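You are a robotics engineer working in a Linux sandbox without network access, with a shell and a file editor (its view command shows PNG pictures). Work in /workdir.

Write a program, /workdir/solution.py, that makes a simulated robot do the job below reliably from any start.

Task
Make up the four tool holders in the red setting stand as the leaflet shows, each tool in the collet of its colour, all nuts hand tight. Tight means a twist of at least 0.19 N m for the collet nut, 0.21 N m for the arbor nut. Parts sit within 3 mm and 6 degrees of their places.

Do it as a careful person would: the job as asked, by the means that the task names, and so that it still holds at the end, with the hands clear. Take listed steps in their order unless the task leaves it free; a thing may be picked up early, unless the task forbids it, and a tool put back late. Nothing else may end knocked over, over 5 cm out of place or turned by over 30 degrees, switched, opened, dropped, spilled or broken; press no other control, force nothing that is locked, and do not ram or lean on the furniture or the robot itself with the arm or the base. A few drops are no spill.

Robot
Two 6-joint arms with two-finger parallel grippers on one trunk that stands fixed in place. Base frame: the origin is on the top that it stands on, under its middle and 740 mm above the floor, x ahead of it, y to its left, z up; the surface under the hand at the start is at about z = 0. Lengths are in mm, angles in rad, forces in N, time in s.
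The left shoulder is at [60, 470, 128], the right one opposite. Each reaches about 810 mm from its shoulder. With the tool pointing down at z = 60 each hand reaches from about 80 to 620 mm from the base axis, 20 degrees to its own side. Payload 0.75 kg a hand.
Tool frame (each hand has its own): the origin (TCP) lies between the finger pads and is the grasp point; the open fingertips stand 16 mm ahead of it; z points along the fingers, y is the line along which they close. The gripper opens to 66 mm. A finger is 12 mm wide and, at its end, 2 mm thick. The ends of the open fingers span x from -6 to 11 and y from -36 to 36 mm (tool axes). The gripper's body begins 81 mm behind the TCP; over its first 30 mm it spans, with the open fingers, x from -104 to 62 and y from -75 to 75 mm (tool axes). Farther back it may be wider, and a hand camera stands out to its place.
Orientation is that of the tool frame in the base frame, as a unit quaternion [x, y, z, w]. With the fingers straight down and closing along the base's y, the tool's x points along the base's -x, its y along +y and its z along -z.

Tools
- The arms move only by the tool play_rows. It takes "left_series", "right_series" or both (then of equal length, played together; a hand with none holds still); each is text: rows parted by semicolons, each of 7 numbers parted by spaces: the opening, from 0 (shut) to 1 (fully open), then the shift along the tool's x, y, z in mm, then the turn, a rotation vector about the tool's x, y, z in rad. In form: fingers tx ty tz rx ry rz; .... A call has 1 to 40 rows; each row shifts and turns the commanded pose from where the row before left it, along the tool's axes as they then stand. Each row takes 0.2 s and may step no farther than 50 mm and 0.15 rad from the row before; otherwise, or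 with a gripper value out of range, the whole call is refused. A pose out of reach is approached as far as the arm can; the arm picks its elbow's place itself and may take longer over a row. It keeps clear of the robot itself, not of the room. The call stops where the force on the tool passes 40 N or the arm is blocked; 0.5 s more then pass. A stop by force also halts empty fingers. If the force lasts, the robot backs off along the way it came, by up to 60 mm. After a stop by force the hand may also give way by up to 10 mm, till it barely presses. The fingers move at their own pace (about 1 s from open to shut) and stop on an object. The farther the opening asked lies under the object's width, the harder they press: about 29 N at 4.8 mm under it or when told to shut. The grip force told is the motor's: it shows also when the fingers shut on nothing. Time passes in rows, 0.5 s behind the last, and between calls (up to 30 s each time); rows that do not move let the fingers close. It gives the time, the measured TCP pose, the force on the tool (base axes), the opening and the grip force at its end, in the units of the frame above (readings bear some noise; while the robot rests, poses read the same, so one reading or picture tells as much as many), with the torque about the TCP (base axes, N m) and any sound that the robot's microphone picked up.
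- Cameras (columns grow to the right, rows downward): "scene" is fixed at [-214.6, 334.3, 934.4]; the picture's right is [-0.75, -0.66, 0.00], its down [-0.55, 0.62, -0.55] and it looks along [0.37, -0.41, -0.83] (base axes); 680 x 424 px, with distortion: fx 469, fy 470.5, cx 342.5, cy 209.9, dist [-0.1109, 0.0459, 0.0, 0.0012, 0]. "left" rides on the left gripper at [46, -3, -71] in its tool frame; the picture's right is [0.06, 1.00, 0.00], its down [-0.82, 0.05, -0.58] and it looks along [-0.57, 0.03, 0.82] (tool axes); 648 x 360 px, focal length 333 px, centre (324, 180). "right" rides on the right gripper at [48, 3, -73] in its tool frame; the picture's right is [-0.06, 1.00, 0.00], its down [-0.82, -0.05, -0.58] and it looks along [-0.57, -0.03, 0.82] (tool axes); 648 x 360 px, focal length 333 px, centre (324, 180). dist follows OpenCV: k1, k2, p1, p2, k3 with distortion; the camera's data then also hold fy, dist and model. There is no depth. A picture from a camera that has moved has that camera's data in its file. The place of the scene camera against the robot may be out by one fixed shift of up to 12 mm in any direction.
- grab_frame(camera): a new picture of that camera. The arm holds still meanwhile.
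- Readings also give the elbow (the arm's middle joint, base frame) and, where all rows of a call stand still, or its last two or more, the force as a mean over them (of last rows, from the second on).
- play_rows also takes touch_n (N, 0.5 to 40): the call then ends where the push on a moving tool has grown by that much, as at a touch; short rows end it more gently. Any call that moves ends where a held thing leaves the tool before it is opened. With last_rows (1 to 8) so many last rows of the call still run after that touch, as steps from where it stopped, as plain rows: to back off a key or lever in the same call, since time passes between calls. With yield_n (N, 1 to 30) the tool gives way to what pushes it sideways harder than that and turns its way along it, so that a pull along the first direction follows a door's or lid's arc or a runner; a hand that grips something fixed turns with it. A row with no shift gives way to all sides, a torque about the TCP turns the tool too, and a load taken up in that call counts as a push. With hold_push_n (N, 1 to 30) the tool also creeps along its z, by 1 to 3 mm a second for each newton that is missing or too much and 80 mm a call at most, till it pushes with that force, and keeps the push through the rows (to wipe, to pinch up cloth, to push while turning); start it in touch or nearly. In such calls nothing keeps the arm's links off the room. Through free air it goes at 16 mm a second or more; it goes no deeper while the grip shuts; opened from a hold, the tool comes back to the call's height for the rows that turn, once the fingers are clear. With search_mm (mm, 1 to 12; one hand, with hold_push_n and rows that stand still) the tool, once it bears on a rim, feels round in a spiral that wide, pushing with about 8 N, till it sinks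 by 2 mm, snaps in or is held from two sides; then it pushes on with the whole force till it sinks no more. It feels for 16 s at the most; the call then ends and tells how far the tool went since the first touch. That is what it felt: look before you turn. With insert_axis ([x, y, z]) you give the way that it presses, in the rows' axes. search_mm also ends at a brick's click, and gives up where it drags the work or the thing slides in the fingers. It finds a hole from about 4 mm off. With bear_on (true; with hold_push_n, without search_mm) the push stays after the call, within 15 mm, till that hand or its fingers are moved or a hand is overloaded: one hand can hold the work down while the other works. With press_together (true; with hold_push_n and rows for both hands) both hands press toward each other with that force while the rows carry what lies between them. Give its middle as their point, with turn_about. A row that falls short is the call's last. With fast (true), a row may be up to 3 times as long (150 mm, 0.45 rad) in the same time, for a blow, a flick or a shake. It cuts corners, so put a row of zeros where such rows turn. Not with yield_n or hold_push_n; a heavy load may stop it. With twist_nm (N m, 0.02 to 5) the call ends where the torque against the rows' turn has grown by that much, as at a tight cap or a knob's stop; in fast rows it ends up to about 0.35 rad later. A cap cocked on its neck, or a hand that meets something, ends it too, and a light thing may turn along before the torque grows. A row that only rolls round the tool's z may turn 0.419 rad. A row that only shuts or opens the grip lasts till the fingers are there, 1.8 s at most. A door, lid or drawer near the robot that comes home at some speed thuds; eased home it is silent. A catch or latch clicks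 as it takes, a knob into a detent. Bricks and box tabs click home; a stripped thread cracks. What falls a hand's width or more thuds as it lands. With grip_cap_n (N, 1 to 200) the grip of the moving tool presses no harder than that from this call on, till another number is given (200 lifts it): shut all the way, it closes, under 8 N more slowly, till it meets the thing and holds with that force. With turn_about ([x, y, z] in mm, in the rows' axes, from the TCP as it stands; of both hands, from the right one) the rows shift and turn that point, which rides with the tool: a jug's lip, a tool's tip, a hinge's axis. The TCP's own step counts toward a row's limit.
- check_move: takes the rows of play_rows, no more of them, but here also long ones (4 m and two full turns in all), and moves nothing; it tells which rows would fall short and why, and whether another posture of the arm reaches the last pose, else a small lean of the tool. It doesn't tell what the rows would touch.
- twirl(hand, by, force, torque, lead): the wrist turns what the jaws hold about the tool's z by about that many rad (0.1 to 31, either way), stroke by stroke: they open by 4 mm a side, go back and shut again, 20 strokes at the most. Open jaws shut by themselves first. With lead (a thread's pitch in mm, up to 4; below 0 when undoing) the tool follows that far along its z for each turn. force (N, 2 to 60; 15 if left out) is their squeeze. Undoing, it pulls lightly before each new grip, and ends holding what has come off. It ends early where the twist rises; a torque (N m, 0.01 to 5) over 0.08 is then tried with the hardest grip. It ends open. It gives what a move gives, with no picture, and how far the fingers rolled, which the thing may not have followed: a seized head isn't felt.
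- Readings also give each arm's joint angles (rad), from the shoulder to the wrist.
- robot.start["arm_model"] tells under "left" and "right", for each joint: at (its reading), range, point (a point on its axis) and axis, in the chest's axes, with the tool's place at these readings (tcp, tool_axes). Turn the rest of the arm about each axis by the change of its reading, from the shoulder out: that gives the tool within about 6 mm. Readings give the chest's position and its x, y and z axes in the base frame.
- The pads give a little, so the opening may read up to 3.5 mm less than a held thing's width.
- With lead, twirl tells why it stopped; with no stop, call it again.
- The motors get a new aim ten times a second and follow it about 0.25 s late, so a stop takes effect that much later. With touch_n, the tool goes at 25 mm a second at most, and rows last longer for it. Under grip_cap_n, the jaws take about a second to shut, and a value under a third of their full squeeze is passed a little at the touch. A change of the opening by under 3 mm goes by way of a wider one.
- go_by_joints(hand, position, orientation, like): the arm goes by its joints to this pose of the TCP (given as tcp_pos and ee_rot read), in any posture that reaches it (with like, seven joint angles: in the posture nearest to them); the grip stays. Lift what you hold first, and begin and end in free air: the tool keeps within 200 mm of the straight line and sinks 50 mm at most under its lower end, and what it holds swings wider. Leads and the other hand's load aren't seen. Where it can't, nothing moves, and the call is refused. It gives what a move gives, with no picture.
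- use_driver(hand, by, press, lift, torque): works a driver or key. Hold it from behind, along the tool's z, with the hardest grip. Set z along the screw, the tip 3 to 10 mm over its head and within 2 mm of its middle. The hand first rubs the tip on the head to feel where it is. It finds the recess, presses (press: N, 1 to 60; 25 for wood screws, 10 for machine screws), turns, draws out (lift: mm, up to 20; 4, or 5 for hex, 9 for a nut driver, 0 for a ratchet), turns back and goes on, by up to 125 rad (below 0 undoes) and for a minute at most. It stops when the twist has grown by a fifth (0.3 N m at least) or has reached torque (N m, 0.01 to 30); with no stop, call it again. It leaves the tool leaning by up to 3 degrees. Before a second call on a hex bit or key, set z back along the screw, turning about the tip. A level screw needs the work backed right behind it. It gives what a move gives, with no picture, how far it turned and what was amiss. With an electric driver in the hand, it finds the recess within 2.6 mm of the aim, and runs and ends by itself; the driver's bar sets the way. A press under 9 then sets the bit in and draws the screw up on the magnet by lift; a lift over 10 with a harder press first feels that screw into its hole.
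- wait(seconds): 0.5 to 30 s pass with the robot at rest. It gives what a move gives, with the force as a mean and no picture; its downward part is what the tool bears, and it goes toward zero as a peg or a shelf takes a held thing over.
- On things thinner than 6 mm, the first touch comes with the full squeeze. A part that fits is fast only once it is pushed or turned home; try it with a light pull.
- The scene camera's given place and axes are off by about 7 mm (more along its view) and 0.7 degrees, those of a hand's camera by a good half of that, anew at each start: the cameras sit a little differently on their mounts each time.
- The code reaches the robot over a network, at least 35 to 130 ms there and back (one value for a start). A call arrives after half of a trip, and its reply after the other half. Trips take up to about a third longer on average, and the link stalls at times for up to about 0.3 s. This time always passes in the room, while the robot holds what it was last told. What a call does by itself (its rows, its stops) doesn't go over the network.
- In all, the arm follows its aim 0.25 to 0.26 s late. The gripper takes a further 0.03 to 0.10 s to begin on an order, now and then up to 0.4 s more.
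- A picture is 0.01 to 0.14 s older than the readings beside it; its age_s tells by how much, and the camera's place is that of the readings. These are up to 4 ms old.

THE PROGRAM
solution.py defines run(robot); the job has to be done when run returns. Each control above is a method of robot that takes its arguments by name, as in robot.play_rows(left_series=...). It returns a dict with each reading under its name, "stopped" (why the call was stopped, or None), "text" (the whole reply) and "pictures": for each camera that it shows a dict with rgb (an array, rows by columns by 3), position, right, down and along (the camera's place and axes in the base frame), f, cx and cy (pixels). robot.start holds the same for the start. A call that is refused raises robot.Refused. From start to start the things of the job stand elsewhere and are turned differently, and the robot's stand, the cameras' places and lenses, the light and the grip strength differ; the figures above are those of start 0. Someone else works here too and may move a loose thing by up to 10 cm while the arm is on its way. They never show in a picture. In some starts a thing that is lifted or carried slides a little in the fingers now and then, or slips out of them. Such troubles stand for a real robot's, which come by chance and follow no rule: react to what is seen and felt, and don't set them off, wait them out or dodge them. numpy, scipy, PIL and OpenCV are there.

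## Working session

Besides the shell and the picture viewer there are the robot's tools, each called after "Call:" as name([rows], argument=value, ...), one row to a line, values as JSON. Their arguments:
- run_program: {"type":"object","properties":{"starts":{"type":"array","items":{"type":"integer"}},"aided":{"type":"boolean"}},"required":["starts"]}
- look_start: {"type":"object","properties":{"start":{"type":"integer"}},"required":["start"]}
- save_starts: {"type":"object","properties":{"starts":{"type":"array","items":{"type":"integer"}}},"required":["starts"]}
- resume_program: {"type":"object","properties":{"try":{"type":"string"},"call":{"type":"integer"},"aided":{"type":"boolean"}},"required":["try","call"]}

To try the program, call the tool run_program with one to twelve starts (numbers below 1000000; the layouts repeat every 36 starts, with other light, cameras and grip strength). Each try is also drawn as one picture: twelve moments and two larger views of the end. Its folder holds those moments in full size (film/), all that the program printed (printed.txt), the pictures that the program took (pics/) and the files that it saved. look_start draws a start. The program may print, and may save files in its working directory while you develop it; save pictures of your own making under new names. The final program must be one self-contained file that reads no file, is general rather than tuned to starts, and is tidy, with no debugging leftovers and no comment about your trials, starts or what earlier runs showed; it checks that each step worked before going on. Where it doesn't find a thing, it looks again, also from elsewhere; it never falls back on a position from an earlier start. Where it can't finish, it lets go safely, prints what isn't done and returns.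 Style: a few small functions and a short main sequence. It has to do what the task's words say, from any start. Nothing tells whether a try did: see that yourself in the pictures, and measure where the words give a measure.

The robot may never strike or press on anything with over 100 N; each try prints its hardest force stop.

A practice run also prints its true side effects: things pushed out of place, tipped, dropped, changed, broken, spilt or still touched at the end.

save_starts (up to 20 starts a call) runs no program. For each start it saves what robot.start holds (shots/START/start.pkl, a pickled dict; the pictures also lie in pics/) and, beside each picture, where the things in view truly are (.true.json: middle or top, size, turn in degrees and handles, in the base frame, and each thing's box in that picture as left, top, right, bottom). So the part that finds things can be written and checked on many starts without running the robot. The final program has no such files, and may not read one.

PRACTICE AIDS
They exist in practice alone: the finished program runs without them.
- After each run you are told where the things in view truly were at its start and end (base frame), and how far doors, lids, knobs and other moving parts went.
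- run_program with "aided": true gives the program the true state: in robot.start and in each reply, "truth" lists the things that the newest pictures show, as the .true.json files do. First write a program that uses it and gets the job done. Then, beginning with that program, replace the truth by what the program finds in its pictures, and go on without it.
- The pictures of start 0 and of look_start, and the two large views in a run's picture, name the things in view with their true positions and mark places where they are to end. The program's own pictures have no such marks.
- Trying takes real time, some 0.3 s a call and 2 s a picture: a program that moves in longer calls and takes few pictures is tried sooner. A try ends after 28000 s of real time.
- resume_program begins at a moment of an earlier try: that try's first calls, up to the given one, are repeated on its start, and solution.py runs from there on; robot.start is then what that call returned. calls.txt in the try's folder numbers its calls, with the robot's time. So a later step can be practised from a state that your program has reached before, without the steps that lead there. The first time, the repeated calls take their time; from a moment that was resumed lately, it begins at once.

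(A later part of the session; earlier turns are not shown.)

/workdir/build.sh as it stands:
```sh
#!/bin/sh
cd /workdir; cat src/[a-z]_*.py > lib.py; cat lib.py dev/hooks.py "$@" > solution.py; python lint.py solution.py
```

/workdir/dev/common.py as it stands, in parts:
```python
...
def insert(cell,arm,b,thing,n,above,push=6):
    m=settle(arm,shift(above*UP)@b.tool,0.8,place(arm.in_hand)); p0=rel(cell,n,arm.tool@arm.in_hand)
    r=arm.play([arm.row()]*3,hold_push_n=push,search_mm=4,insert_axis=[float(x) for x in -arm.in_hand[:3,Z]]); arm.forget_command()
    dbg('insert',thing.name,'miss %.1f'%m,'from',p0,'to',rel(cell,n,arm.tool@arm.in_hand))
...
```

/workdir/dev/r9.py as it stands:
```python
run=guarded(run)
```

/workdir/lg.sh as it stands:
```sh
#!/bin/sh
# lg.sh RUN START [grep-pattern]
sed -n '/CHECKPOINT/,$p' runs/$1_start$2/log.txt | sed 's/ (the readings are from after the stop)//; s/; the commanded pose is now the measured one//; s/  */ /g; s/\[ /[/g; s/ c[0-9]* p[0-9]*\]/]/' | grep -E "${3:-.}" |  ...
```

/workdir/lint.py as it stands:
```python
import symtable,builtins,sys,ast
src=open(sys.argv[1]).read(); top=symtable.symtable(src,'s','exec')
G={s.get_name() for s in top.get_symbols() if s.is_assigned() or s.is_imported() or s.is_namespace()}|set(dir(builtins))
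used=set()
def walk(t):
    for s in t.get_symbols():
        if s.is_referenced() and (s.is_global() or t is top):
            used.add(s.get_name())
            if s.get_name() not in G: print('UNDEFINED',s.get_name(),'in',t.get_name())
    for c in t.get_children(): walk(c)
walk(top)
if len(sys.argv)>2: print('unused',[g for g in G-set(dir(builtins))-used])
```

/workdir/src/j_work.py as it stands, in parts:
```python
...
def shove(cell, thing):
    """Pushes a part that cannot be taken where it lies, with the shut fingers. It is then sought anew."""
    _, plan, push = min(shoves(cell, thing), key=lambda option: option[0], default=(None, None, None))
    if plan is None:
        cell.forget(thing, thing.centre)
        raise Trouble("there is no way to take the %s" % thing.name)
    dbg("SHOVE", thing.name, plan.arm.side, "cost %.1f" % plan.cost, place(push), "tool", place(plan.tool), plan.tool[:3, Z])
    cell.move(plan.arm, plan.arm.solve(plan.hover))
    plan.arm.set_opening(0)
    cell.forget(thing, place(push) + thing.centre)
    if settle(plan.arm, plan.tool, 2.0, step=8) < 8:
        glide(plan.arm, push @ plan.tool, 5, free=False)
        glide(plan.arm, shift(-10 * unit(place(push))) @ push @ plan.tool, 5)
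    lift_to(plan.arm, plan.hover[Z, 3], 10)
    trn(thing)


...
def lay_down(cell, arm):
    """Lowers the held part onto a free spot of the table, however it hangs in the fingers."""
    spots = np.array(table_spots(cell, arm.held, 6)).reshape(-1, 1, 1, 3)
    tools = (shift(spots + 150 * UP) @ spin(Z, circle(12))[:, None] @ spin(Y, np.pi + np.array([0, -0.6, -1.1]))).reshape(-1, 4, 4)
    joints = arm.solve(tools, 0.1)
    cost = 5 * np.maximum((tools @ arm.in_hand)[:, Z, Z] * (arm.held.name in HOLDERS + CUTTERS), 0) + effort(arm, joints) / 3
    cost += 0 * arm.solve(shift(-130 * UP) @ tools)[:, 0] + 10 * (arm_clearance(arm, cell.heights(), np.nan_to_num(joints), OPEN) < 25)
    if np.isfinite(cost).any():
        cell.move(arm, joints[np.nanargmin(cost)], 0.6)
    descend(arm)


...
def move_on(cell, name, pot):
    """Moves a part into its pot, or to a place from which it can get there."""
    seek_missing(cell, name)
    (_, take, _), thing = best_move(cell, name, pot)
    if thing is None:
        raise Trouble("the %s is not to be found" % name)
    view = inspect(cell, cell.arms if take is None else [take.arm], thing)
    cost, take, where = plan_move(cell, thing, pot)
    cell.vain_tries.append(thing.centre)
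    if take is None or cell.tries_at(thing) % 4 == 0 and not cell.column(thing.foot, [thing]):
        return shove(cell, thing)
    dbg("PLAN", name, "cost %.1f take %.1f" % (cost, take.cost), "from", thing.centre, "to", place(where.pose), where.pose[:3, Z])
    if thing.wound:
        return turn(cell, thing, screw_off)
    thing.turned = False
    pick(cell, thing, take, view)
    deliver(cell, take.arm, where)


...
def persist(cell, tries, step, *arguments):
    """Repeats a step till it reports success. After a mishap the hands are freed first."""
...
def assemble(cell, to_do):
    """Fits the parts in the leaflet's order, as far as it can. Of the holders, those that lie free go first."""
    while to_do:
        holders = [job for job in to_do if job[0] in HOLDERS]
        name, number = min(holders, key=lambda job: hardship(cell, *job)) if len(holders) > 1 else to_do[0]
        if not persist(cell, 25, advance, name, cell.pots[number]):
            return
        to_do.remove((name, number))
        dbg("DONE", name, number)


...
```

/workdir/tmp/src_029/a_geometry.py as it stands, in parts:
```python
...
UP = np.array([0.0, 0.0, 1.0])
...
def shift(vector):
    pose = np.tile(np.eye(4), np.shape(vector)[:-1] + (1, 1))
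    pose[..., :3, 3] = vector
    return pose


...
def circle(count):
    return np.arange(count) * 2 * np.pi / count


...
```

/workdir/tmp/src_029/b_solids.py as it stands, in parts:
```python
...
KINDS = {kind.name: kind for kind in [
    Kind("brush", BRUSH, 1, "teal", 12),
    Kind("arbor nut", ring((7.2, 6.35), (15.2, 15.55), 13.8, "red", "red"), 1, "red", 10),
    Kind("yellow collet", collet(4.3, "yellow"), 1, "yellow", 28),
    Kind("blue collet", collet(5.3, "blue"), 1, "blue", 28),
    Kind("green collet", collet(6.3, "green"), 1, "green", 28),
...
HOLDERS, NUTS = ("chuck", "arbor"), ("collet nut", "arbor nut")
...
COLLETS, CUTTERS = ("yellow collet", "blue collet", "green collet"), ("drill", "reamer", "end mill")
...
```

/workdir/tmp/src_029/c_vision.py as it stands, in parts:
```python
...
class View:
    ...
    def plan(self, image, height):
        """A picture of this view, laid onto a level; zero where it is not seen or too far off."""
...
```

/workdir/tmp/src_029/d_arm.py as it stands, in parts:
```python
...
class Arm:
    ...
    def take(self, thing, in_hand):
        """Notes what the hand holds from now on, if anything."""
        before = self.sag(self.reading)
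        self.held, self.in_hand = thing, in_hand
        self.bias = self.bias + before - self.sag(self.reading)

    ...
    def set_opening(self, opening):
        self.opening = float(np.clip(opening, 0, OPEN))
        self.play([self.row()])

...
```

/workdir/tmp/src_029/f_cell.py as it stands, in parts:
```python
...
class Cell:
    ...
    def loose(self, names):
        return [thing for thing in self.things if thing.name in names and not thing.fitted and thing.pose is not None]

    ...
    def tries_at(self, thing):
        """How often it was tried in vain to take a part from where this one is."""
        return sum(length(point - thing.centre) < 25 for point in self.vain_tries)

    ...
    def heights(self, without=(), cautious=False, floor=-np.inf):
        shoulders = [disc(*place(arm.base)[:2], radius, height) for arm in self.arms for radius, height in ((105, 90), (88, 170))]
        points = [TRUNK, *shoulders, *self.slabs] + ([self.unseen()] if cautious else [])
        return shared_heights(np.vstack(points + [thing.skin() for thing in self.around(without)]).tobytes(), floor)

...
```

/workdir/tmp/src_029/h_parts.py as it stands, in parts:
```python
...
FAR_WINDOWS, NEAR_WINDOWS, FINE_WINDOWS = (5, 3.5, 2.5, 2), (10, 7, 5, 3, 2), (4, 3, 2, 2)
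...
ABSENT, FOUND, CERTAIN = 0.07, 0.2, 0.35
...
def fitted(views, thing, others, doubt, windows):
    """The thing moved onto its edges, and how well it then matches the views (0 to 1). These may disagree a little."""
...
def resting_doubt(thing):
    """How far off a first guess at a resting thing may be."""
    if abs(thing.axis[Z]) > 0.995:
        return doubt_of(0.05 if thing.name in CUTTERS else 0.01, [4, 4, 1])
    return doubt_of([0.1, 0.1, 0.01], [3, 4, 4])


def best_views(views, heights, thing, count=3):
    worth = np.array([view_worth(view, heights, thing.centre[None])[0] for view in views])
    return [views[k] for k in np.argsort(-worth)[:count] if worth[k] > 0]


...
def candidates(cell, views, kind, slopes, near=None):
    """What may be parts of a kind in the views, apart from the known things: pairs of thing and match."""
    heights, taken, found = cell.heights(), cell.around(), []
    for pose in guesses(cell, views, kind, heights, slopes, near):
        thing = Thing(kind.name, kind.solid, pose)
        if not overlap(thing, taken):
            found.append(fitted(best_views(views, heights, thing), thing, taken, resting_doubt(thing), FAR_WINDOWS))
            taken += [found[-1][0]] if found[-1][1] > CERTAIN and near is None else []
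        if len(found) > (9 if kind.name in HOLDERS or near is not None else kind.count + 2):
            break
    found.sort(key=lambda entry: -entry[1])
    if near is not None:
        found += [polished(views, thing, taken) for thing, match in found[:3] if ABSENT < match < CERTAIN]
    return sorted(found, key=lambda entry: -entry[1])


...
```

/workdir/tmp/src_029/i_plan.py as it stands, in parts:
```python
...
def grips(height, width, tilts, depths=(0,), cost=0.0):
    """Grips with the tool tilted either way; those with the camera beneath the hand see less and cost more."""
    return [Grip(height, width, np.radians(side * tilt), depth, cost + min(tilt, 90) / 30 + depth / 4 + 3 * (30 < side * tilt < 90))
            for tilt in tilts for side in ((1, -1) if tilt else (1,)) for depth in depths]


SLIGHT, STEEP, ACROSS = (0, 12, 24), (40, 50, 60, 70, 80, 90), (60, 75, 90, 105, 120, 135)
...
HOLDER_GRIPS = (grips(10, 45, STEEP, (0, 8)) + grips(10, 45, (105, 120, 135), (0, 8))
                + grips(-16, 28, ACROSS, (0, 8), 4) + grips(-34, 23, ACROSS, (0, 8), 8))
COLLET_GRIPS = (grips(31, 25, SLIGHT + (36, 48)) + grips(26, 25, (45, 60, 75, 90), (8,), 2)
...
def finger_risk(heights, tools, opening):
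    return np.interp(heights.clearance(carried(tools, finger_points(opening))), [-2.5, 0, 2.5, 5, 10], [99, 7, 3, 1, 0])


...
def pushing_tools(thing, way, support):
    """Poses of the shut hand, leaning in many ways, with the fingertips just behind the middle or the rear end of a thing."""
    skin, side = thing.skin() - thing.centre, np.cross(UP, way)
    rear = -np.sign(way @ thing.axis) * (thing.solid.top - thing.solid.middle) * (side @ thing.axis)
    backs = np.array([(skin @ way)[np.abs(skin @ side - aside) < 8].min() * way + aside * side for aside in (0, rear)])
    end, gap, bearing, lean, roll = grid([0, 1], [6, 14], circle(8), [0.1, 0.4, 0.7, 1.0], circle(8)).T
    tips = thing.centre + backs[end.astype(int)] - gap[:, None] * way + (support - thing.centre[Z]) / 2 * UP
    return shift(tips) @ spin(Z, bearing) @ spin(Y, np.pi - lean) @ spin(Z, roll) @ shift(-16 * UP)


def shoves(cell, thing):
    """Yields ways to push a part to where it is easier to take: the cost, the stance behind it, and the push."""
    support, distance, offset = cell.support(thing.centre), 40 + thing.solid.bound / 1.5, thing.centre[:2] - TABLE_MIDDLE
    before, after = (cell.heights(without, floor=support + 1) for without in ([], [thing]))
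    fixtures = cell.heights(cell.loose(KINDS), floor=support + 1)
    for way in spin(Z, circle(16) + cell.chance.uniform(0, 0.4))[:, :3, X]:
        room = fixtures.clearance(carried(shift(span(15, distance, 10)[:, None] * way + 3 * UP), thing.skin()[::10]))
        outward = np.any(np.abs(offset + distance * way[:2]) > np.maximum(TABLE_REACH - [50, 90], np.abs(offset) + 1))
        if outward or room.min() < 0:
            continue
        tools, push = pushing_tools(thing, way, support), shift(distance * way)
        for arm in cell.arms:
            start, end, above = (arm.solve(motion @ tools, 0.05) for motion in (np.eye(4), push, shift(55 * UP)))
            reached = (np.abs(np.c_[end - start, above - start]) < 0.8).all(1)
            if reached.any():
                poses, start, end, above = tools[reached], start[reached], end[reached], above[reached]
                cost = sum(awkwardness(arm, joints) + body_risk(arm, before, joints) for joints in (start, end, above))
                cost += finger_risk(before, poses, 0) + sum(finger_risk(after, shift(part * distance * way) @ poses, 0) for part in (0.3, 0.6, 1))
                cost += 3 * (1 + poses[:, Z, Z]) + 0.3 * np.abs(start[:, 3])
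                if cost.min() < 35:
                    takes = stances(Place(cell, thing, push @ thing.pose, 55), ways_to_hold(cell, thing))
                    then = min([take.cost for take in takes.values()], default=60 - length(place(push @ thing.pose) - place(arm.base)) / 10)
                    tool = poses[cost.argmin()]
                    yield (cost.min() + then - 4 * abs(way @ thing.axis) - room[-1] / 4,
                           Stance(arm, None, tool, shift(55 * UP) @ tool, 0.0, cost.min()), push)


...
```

```bash
cd /workdir && for d in runs/02[789]_start*; do grep -H -B4 -A6 "SHOVE" $d/log.txt | grep "SHOVE\|TRUE" | sed 's/runs.//;s/.log.txt//;s/ c[0-9]* p[0-9]*\]/]/;s/  */ /g' | cut -c1-170; done
```

```text
028_start28-[ 722.3] TRUE green collet [217.0, -557.0, 11.0] yaw 37.0 tilt 82 [-7.0, 29.0]
028_start28:[ 722.3] SHOVE green collet right cost 5.3 [ 49.9 -20.67 0. ] tool [ 173.89 -554.88 18.1 ] [ 0. 0.64 -0.76]
028_start28-[ 735.9] TRUE green collet [250.0, -556.0, 11.0] yaw 59.0 tilt 82 [-7.0, 29.0]
028_start28-[ 748.6] TRUE green collet [250.0, -556.0, 11.0] yaw 59.0 tilt 82 [-7.0, 29.0]
028_start28:[ 748.6] SHOVE green collet right cost 96.8 [ 38.19 -38.19 0. ] tool [ 219.6 -544.77 18.1 ] [ 0. 0.64 -0.76]
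028_start28-[ 781.7] TRUE green collet [250.0, -556.0, 11.0] yaw 59.0 tilt 82 [-7.0, 29.0]
028_start28:[ 781.7] SHOVE green collet right cost 96.8 [ 38.19 -38.19 0. ] tool [ 224.58 -550.63 18.35] [ 0. 0.64 -0.76]
028_start28-[ 808.5] TRUE green collet [250.0, -556.0, 11.0] yaw 59.0 tilt 82 [-7.0, 29.0]
028_start28:[ 808.5] SHOVE green collet right cost 97.3 [ 38.19 -38.19 0. ] tool [ 214.38 -539.41 18.14] [ 0. 0.64 -0.76]
028_start28-[ 841.5] TRUE green collet [250.0, -556.0, 11.0] yaw 59.0 tilt 82 [-7.0, 29.0]
028_start28:[ 841.5] SHOVE green collet right cost 97.3 [ 38.19 -38.19 0. ] tool [ 214.66 -540.48 18.4 ] [ 0. 0.64 -0.76]
028_start28-[ 873.3] TRUE green collet [250.0, -556.0, 11.0] yaw 59.0 tilt 82 [-7.0, 29.0]
028_start28:[ 873.3] SHOVE green collet right cost 97.3 [ 38.19 -38.19 0. ] tool [ 224.47 -550.65 18.4 ] [ 0. 0.64 -0.76]
028_start28-[ 900.4] TRUE green collet [250.0, -556.0, 11.0] yaw 59.0 tilt 82 [-7.0, 29.0]
028_start28:[ 900.4] SHOVE green collet right cost 97.4 [ 38.19 -38.19 0. ] tool [ 214.07 -539.7 18.12] [ 0. 0.64 -0.76]
028_start28-[ 934.6] TRUE green collet [250.0, -556.0, 11.0] yaw 59.0 tilt 82 [-7.0, 29.0]
028_start28:[ 934.6] SHOVE green collet right cost 97.6 [ 38.19 -38.19 0. ] tool [ 231.25 -547.48 18.83] [-0.46 0.46 -0.76]
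028_start28-[ 961.3] TRUE green collet [250.0, -556.0, 11.0] yaw 59.0 tilt 82 [-7.0, 29.0]
028_start28:[ 961.3] SHOVE green collet right cost 97.8 [ 38.19 -38.19 0. ] tool [ 224.17 -550.16 18.4 ] [ 0. 0.64 -0.76]
028_start28-[ 996.3] TRUE green collet [250.0, -556.0, 11.0] yaw 59.0 tilt 82 [-7.0, 29.0]
028_start28:[ 996.3] SHOVE green collet right cost 98.4 [ 38.19 -38.19 0. ] tool [ 224.04 -550.5 18.6 ] [ 0. 0.64 -0.76]
028_start28-[1036.0] TRUE green collet [250.0, -556.0, 11.0] yaw 59.0 tilt 82 [-7.0, 29.0]
028_start28:[1036.0] SHOVE green collet right cost 98.5 [ 38.19 -38.19 0. ] tool [ 231.64 -547.84 18.76] [-0.46 0.46 -0.76]
028_start28-[1060.6] TRUE green collet [250.0, -556.0, 11.0] yaw 59.0 tilt 82 [-7.0, 29.0]
028_start28:[1060.6] SHOVE green collet right cost 98.5 [ 38.19 -38.19 0. ] tool [ 231.31 -547.15 18.22] [-0.46 0.46 -0.76]
028_start28-[1087.8] TRUE green collet [250.0, -556.0, 11.0] yaw 59.0 tilt 82 [-7.0, 29.0]
028_start28:[1087.8] SHOVE green collet right cost 98.5 [ 38.19 -38.19 0. ] tool [ 231.12 -547.48 18.3 ] [-0.46 0.46 -0.76]
028_start28-[1139.8] TRUE green collet [250.0, -556.0, 11.0] yaw 59.0 tilt 82 [-7.0, 29.0]
028_start28:[1139.8] SHOVE green collet right cost 98.6 [ 20.67 -49.9 0. ] tool [ 242.1 -545.78 18.29] [-0.46 0.46 -0.76]
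028_start28-[1168.5] TRUE green collet [250.0, -556.0, 11.0] yaw 59.0 tilt 82 [-7.0, 29.0]
028_start28:[1168.5] SHOVE green collet right cost 97.5 [-20.67 -49.9 0. ] tool [ 257.6 -544.26 18.37] [-0.46 0.46 -0.76]
028_start28-[1196.7] TRUE green collet [250.0, -556.0, 11.0] yaw 59.0 tilt 82 [-7.0, 29.0]
028_start28:[1196.7] SHOVE green collet right cost 98.5 [-38.19 -38.19 0. ] tool [ 265.9 -546.94 18.22] [-0.46 0.46 -0.76]
028_start28-[1227.7] TRUE green collet [250.0, -556.0, 11.0] yaw 59.0 tilt 82 [-7.0, 29.0]
028_start28:[1227.7] SHOVE green collet right cost 98.8 [-20.67 -49.9 0. ] tool [ 245.58 -540.26 20.6 ] [ 0.28 0.28 -0.92]
028_start28-[1261.7] TRUE green collet [250.0, -557.0, 11.0] yaw 59.0 tilt 82 [-7.0, 29.0]
028_start28:[1261.7] SHOVE green collet right cost 6.6 [54.01 0. 0. ] tool [ 204.47 -564.46 20.72] [ 0. 0.39 -0.92]
028_start28-[1276.7] TRUE green collet [290.0, -555.0, 11.0] yaw 56.0 tilt 82 [-7.0, 29.0]
028_start28-[1293.6] TRUE green collet [290.0, -555.0, 11.0] yaw 56.0 tilt 82 [-7.0, 29.0]
028_start28:[1293.6] SHOVE green collet right cost 97.4 [ 20.67 -49.9 0. ] tool [ 279.74 -537.52 21.16] [-0.39 0. -0.92]
028_start28-[1349.7] TRUE green collet [290.0, -555.0, 11.0] yaw 56.0 tilt 82 [-7.0, 29.0]
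028_start28:[1349.7] SHOVE green collet right cost 97.9 [ 20.67 -49.9 0. ] tool [ 266.98 -545.42 18.65] [ 0.46 0.46 -0.76]
028_start28-[1387.3] TRUE green collet [290.0, -555.0, 11.0] yaw 56.0 tilt 82 [-7.0, 29.0]
028_start28:[1387.3] SHOVE green collet right cost 98.8 [ 38.19 -38.19 0. ] tool [ 257.03 -546.85 18.38] [ 0.46 0.46 -0.76]
028_start28-[1505.9] TRUE green collet [291.0, -556.0, 11.0] yaw 59.0 tilt 82 [-7.0, 29.0]
028_start28:[1505.9] SHOVE green collet right cost 98.9 [ 38.19 -38.19 0. ] tool [ 256.97 -547.68 18.44] [ 0.46 0.46 -0.76]
028_start28-[1536.5] TRUE green collet [291.0, -557.0, 11.0] yaw 58.0 tilt 82 [-7.0, 29.0]
028_start28:[1536.5] SHOVE green collet right cost 97.8 [-20.67 -49.9 0. ] tool [ 296.7 -536.81 20.85] [-0.39 0. -0.92]
028_start28-[1562.0] TRUE green collet [291.0, -557.0, 11.0] yaw 59.0 tilt 82 [-7.0, 29.0]
028_start28:[1562.0] SHOVE green collet right cost 98.2 [-20.67 -49.9 0. ] tool [ 302.24 -524.8 20.83] [-0.39 0. -0.92]
028_start28-[1780.4] TRUE green collet [291.0, -557.0, 11.0] yaw 59.0 tilt 82 [-7.0, 29.0]
028_start28:[1780.4] SHOVE green collet right cost 11.9 [-49.9 -20.67 0. ] tool [ 313.32 -556.96 18.02] [-0.46 0.46 -0.76]
028_start28-[1795.3] TRUE green collet [248.0, -565.0, 11.0] yaw 40.0 tilt 82 [-7.0, 29.0]
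029_start28-[ 795.2] TRUE green collet [217.0, -557.0, 11.0] yaw 37.0 tilt 82 [-7.0, 29.0]
029_start28:[ 795.2] SHOVE green collet right cost 0.7 [-49.47 -21.69 0. ] tool [ 251.02 -564.21 18.06] [-0.46 0.46 -0.76]
029_start28-[ 816.9] TRUE green collet [206.0, -553.0, 11.0] yaw 13.0 tilt 82 [-7.0, 29.0]
029_start28-[1055.0] TRUE green collet [206.0, -553.0, 11.0] yaw 13.0 tilt 82 [-7.0, 29.0]
029_start28:[1055.0] SHOVE green collet right cost 0.7 [-50.14 -20.09 0. ] tool [ 237.53 -565.25 17.98] [-0.46 0.46 -0.76]
029_start28-[1072.8] TRUE green collet [202.0, -552.0, 11.0] yaw 0.0 tilt 82 [-7.0, 29.0]
029_start42-[ 805.8] TRUE collet chuck [429.0, 15.0, 20.0] yaw 176.0 tilt 76 [-17.0, 58.0]
029_start42:[ 805.8] SHOVE chuck right cost 4.4 [-35.04 76.89 0. ] tool [420.29 -58.06 26. ] [ 0.39 0. -0.92]
029_start42-[ 825.2] TRUE collet chuck [425.0, 68.0, 21.0] yaw 162.0 tilt 82 [-10.0, 53.0]
```

```bash
cd /workdir && ./lg.sh 029 28 "green|TROUBLE|CHECK" 200 | grep -v "look \|TRUE\|believed" | sed -n 1,70p; cat t78.py
```

```text
[144.7] CHECKPOINT survey call 148
[185.6] SEARCH green collet
[185.6] follow up green collet 0.42 [216.56 -561.77 12.66]
[201.6] found green collet 0.26 [206.42 -562.02 12.41] [0.94 -0.34 0.04]
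[460.8] TROUBLE the chuck was not where it had been
[522.9] TROUBLE the right arm cannot reach
[723.8] PLAN green collet cost 65.2 take 40.2 from [208.51 -555.15 11.69] to [318.05 -11.95 12.5 ] [0.71 0.71 0. ]
[736.4] CHECK right hand would fall short: row 1, 2 (row 1: the arm would meet the robot's body; short by 7.0 mm and 0.017 rad; no clear posture reaches the last pose from here; it does with the tool 
[736.4] TROUBLE the right hand was stopped
[749.7] PLAN green collet cost 40.1 take 16.5 from [208.98 -558.7 11.68] to [318.05 -11.95 12.5 ] [0.71 0.71 0. ]
[761.0] CHECK right hand would fall short: row 2 (row 2: the arm would meet the robot's body; short by 10.0 mm and 0.017 rad; no clear posture reaches the last pose from here; it does with the tool tu
[761.0] TROUBLE the right hand was stopped
[772.7] PLAN green collet cost 55.6 take 30.6 from [209.31 -557.75 11.56] to [318.05 -11.95 12.5 ] [0.71 0.71 0. ]
[783.8] CHECK right hand would fall short: row 2 (row 2: the arm would meet the robot's body; short by 12.0 mm and 0.0 rad; no clear posture reaches the last pose from here; it does with the tool turn
[783.8] TROUBLE the right hand was stopped
[795.2] SHOVE green collet right cost 0.7 [-49.47 -21.69 0. ] tool [251.02 -564.21 18.06] [-0.46 0.46 -0.76]
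[816.9] SEARCH green collet
[821.7] follow up green collet 0.27 [201.86 -564.52 12.24]
[963.9] SEARCH green collet
[971.9] follow up green collet 0.50 [203.5 -561.86 13.08]
[978.2] found green collet 0.41 [197.37 -553.73 12.67] [0.65 -0.75 0.1 ]
[986.4] PLAN green collet cost 68.7 take 43.8 from [198.09 -554.76 12.59] to [318.05 -11.95 12.5 ] [0.71 0.71 0. ]
[1000.3] CHECK right hand would fall short: row 1, 2 (row 1: the arm would meet the robot's body; short by 4.0 mm and 0.0 rad; no clear posture reaches the last pose from here; it does with the tool t
[1000.3] TROUBLE the right hand was stopped
[1010.9] PLAN green collet cost 66.9 take 43.3 from [196.49 -553.52 11.57] to [318.05 -11.95 12.5 ] [0.71 0.71 0. ]
[1021.1] CHECK right hand would fall short: row 1, 2 (row 1: the arm would meet the robot's body; short by 9.0 mm and 0.017 rad; no clear posture reaches the last pose from here; it does with the tool
[1021.1] TROUBLE the right hand was stopped
[1031.8] PLAN green collet cost 58.5 take 33.6 from [195.43 -553.44 11.78] to [318.05 -11.95 12.5 ] [0.71 0.71 0. ]
[1042.3] CHECK right hand would fall short: row 1, 2 (row 1: the arm would meet the robot's body; short by 6.0 mm and 0.017 rad; no clear posture reaches the last pose from here; it does with the tool
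[1042.3] TROUBLE the right hand was stopped
[1055.0] SHOVE green collet right cost 0.7 [-50.14 -20.09 0. ] tool [237.53 -565.25 17.98] [-0.46 0.46 -0.76]
[1072.8] SEARCH green collet
[1079.8] follow up green collet 0.44 [199.9 -562.68 13.23]
[1088.0] found green collet 0.36 [193.33 -553.91 12.26] [0.54 -0.84 0.11]
[1098.1] PLAN green collet cost 61.0 take 37.5 from [194.13 -552.99 11.45] to [318.05 -11.95 12.5 ] [0.71 0.71 0. ]
[1116.1] CHECK right hand would fall short: row 1, 2 (row 1: the arm would meet the robot's body; short by 9.0 mm and 0.017 rad; no clear posture reaches the last pose from here; it does with the tool
[1116.1] TROUBLE the right hand was stopped
[1127.7] PLAN green collet cost 29.7 take 19.1 from [191.48 -552.67 11.67] to [237.93 -113.55 125. ] [0. 0. 1.]
[1143.3] gripped green collet right h 26 tilt 45 gap 23.7
[1145.1] load green collet pic 162 share 0.50 gap 23.7 [0.06 -0.76 -0.06 -0.35 -0.02 0.64]
[1150.9] load green collet pic 163 share 0.65 gap 23.7 [0.02 0.3 -0.04 0.02 0.06 -0.07]
[1159.4] SEAT green collet [-0.11 0.35 -0.14] tilt 0.4
[1159.4] DONE green collet 2
[1289.4] CHECK right hand would fall short: row 29, 30, 31, 32, 33, 34 (row 29: the arm can't take that pose from this posture; short by 18.0 mm and 0.07 rad; another posture of the arm reaches the la
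from t36 import *
for run,name,p,ax in [('027_start28','green collet',[192.5,-551,10.3],[.89,-.45,.08]),('028_start28','green collet',None,None),('027_start25','chuck',[22,345,21.6],[.97,-.02,.22])]:
    cell,sv,views=cached(run); so=KINDS[name].solid
    if p is None:
        os.system("grep 'look green collet' runs/028_start28/log.txt | sed -n '3,4p' | cut -c1-200")
        l=[l for l in open('runs/028_start28/log.txt') if 'look green collet' in l and 'match 0.[3-9]' or re.search(r'look green collet.*match 0\.[3-9]',l)]
        l=[x for x in l if re.search(r'look green collet.*match 0\.[3-9]',x)][2]; print(l)
        v=re.findall(r'\[([^\]]*)\]',l); p,ax=[list(map(float,x.split())) for x in v[-2:]]
    t=Thing(name,so,pointing(np.array(p,float),unit(np.array(ax))))
    T=true_things(int(run.split('start')[1])%36); cell.things=[t]+[x for x in T if x.name not in HOLDERS+COLLETS]
    t0=time.time(); c,take,where=plan_move(cell,t,cell.pots[1]); print(run,name,'plan',c,take and (take.cost,take.grip.height,take.grip.tilt,take.tool[:3,Z],place(where.pose),where.pose[:3,Z]),'%.1fs'%(time.time()-t0)); t0=time.time()
    for c,s,push in sorted(shoves(cell,t),key=lambda e:e[0])[:3]: print('   %.1f %.1f'%(c,s.cost),s.arm.side,place(push),place(s.tool),s.tool[:3,Z])
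    print('   %.1fs'%(time.time()-t0))
```

```bash
cd /workdir && for d in runs/02[0-9]_start*; do grep -H -A7 -E "gripped (chuck|arbor) .* h (-16|-34|48) " $d/log.txt | grep "gripped\|\] load\|TROUBLE" | sed 's/runs.//;s/.log.txt//;s/ c[0-9]* p[0-9]*\]/]/;s/  */ /g' | cut -c1-130; done
```

```text
027_start24:[ 580.9] gripped chuck left h -16 tilt -75 gap 28.3
027_start24-[ 582.7] load chuck pic 79 share 0.58 gap 28.3 [-0.05 0.85 0.1 0.91 0.37 0.88]
027_start24-[ 591.0] load chuck pic 80 share 0.59 gap 28.3 [ 0.01 -0.21 0.09 0.07 0.03 0.08]
027_start26:[ 557.4] gripped chuck left h -16 tilt 135 gap 28.7
027_start26-[ 559.2] load chuck pic 80 share 0.62 gap 28.7 [-0.4 -0.08 -0.4 0.61 -0.4 0.26]
027_start26-[ 571.7] load chuck pic 81 share 0.60 gap 28.7 [-0.11 0.51 -0.1 0.1 0.03 -0.28]
028_start25:[ 550.8] gripped chuck left h -16 tilt 120 gap 27.2
028_start25-[ 552.6] load chuck pic 79 share 0.51 gap 26.5 [ 0.27 37.05 0.14 -7.36 0.07 -0.45]
028_start25-[ 552.6] TROUBLE the chuck cannot be given as it is held
028_start25-[ 561.3] TROUBLE in recover there is no place for the chuck
028_start35:[ 509.2] gripped chuck left h -16 tilt 105 gap 27.6
028_start35-[ 511.1] load chuck pic 70 share 0.71 gap 27.4 [ 0.37 38.47 -0.67 -5.66 -0.21 0.68]
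028_start35-[ 511.1] TROUBLE the chuck cannot be given as it is held
028_start35-[ 536.9] load chuck pic 71 share 0.70 gap 27.4 [-0.03 0.51 -0.02 -0.26 0.08 0.18]
029_start42:[ 499.7] gripped chuck left h -16 tilt 105 gap 27.5
029_start42-[ 501.5] load chuck pic 67 share 0.41 gap 24.5 [ 0.43 47.46 0.88 -7.5 0.06 -5.91]
029_start42-[ 501.5] TROUBLE the chuck cannot be given as it is held
029_start42-[ 509.6] TROUBLE in recover there is no place for the chuck
029_start42:[1184.2] gripped chuck left h -16 tilt 105 gap 28.0
029_start42-[1186.0] load chuck pic 196 share 0.36 gap 24.7 [-0.29 56.19 -0.51 -1.08 -0.03 -6.11]
029_start42-[1186.0] TROUBLE the chuck cannot be given as it is held
029_start42-[1194.0] TROUBLE in recover there is no place for the chuck
```

```bash
cd /workdir && cat > tmp/e77.py <<'E'
import sys; sys.path.insert(0,'.'); from ed import *
sub('h','''            found.append(fitted(best_views(views, heights, thing), thing, taken, resting_doubt(thing), FAR_WINDOWS))
            taken += [found[-1][0]] if found[-1][1] > CERTAIN and near is None else []
''','''            own = best_views(views, heights, thing)
            thing, match = fitted(own, thing, taken, resting_doubt(thing), FAR_WINDOWS)
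            found.append((thing, match * (0.75 if near is not None and len(own) < len(views) else 1)))
            taken += [thing] if match > CERTAIN and near is None else []
''')
sub('i','''    """Poses of the shut hand, leaning in many ways, with the fingertips just behind the middle or the rear end of a thing."""''',
'''    """Poses of the hand, leaning in many ways, with the fingertips just behind the middle or the rear end of a thing."""''')
sub('i','circle(8), [0.1, 0.4, 0.7, 1.0], circle(8)).T','circle(8), [0.1, 0.4, 0.7, 1.0], circle(12)).T')
sub('i','''    fixtures = cell.heights(cell.loose(KINDS), floor=support + 1)
''','''    fixtures, fork = cell.heights(cell.loose(KINDS), floor=support + 1), min(thing.solid.radius, 12)
''')
sub('i','''                cost += finger_risk(before, poses, 0) + sum(finger_risk(after, shift(part * distance * way) @ poses, 0) for part in (0.3, 0.6, 1))
                cost += 3 * (1 + poses[:, Z, Z]) + 0.3 * np.abs(start[:, 3])
''','''                cost += finger_risk(before, poses, fork)
                cost += sum(finger_risk(after, shift(part * distance * way) @ poses, fork) for part in (0.3, 0.6, 1))
                cost += 3 * (1 + poses[:, Z, Z]) + 0.3 * np.abs(start[:, 3]) + 8 * np.abs(poses[:, :3, Y] @ way)
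''')
sub('i','shift(55 * UP) @ tool, 0.0, cost.min())','shift(55 * UP) @ tool, fork, cost.min())')
sub('j','''with the shut fingers. It is then''','''with the fingers as a fork. It is then''')
sub('j','''    plan.arm.set_opening(0)
    cell.forget''','''    plan.arm.set_opening(plan.opening)
    cell.forget''')
sub('j','persist(cell, 25, advance','persist(cell, 40, advance')
sub('j','''cell.tries_at(thing) % 4 == 0 and''','''cell.tries_at(thing) % (4 if take.cost < 20 else 3) == 0 and''')
sub('i','grips(-16, 28, ACROSS, (0, 8), 4) + grips(-34, 23, ACROSS, (0, 8), 8)','grips(-16, 28, ACROSS, (0, 8), 9) + grips(-34, 23, ACROSS, (0, 8), 14)')
sub('j','np.array([0, -0.6, -1.1])','np.array([0.5, 0, -0.6, -1.1])')
sub('j','''5 * np.maximum((tools @ arm.in_hand)[:, Z, Z] * (arm.held.name in HOLDERS + CUTTERS), 0) + effort''','''5 * np.abs((tools @ arm.in_hand)[:, Z, Z]) * (arm.held.name in HOLDERS + CUTTERS) + effort''')
E
python tmp/e77.py && ./build.sh dev/r9.py && python t78.py 2>&1 | cut -c1-200
```

```text
UNDEFINED self in top
UNDEFINED self in top
UNDEFINED points in top
[ 781.7 c767 p107] look green collet pic [106] match 0.51 [ 0.64 -0.81  0.12] at [ 225.1  -557.5    11.08] [ 1.   -0.01  0.07]
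[ 808.5 c795 p111] look green collet pic [110] match 0.43 [-0.44  1.38 -0.57] at [ 224.79 -556.19   10.62] [ 1.   -0.01  0.07]
027_start28 green collet plan 46.745178348582556 (np.float64(23.774142633323045), 17, 1.5707963267948966, array([ 0.37,  0.61, -0.7 ]), array([318.05, -11.95,  12.5 ]), array([0.71, 0.71, 0.  ])) 3.5s
   6.0 4.1 right [-50.29 -19.71   0.  ] [ 242.21 -568.81   18.06] [ 0.    0.64 -0.76]
   8.3 1.9 right [-54.     1.03   0.  ] [ 240.48 -576.85   18.06] [ 0.    0.64 -0.76]
   12.5 12.1 right [-38.92 -37.46   0.  ] [ 234.68 -564.85   18.06] [ 0.    0.64 -0.76]
   1.3s
[ 781.7 c767 p107] look green collet pic [106] match 0.51 [ 0.64 -0.81  0.12] at [ 225.1  -557.5    11.08] [ 1.   -0.01  0.07]

028_start28 green collet plan 31.86925877093097 (np.float64(9.297373188902064), 17, -1.5707963267948966, array([ 0.07,  0.38, -0.92]), array([318.05, -11.95,  12.5 ]), array([0.71, 0.71, 0.  ])) 3.2s
   10.2 11.1 right [-50.29 -19.71   0.  ] [ 267.56 -564.72   18.37] [ 0.    0.64 -0.76]
   10.4 11.3 right [ 49.5  -21.62   0.  ] [ 216.44 -564.03   18.37] [ 0.    0.64 -0.76]
   1.1s
027_start25 chuck plan inf None 0.3s
   -4.8 2.0 left [ 65.84 -52.97   0.  ] [-59.13 346.46  22.24] [ 0.    0.64 -0.76]
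   -3.1 3.3 left [ 40.56 -74.13   0.  ] [-54.61 351.38  22.24] [ 0.    0.64 -0.76]
   1.7 6.7 left [  9.1  -84.01   0.  ] [-48.3  359.09  24.74] [ 0.    0.39 -0.92]
   0.8s
```

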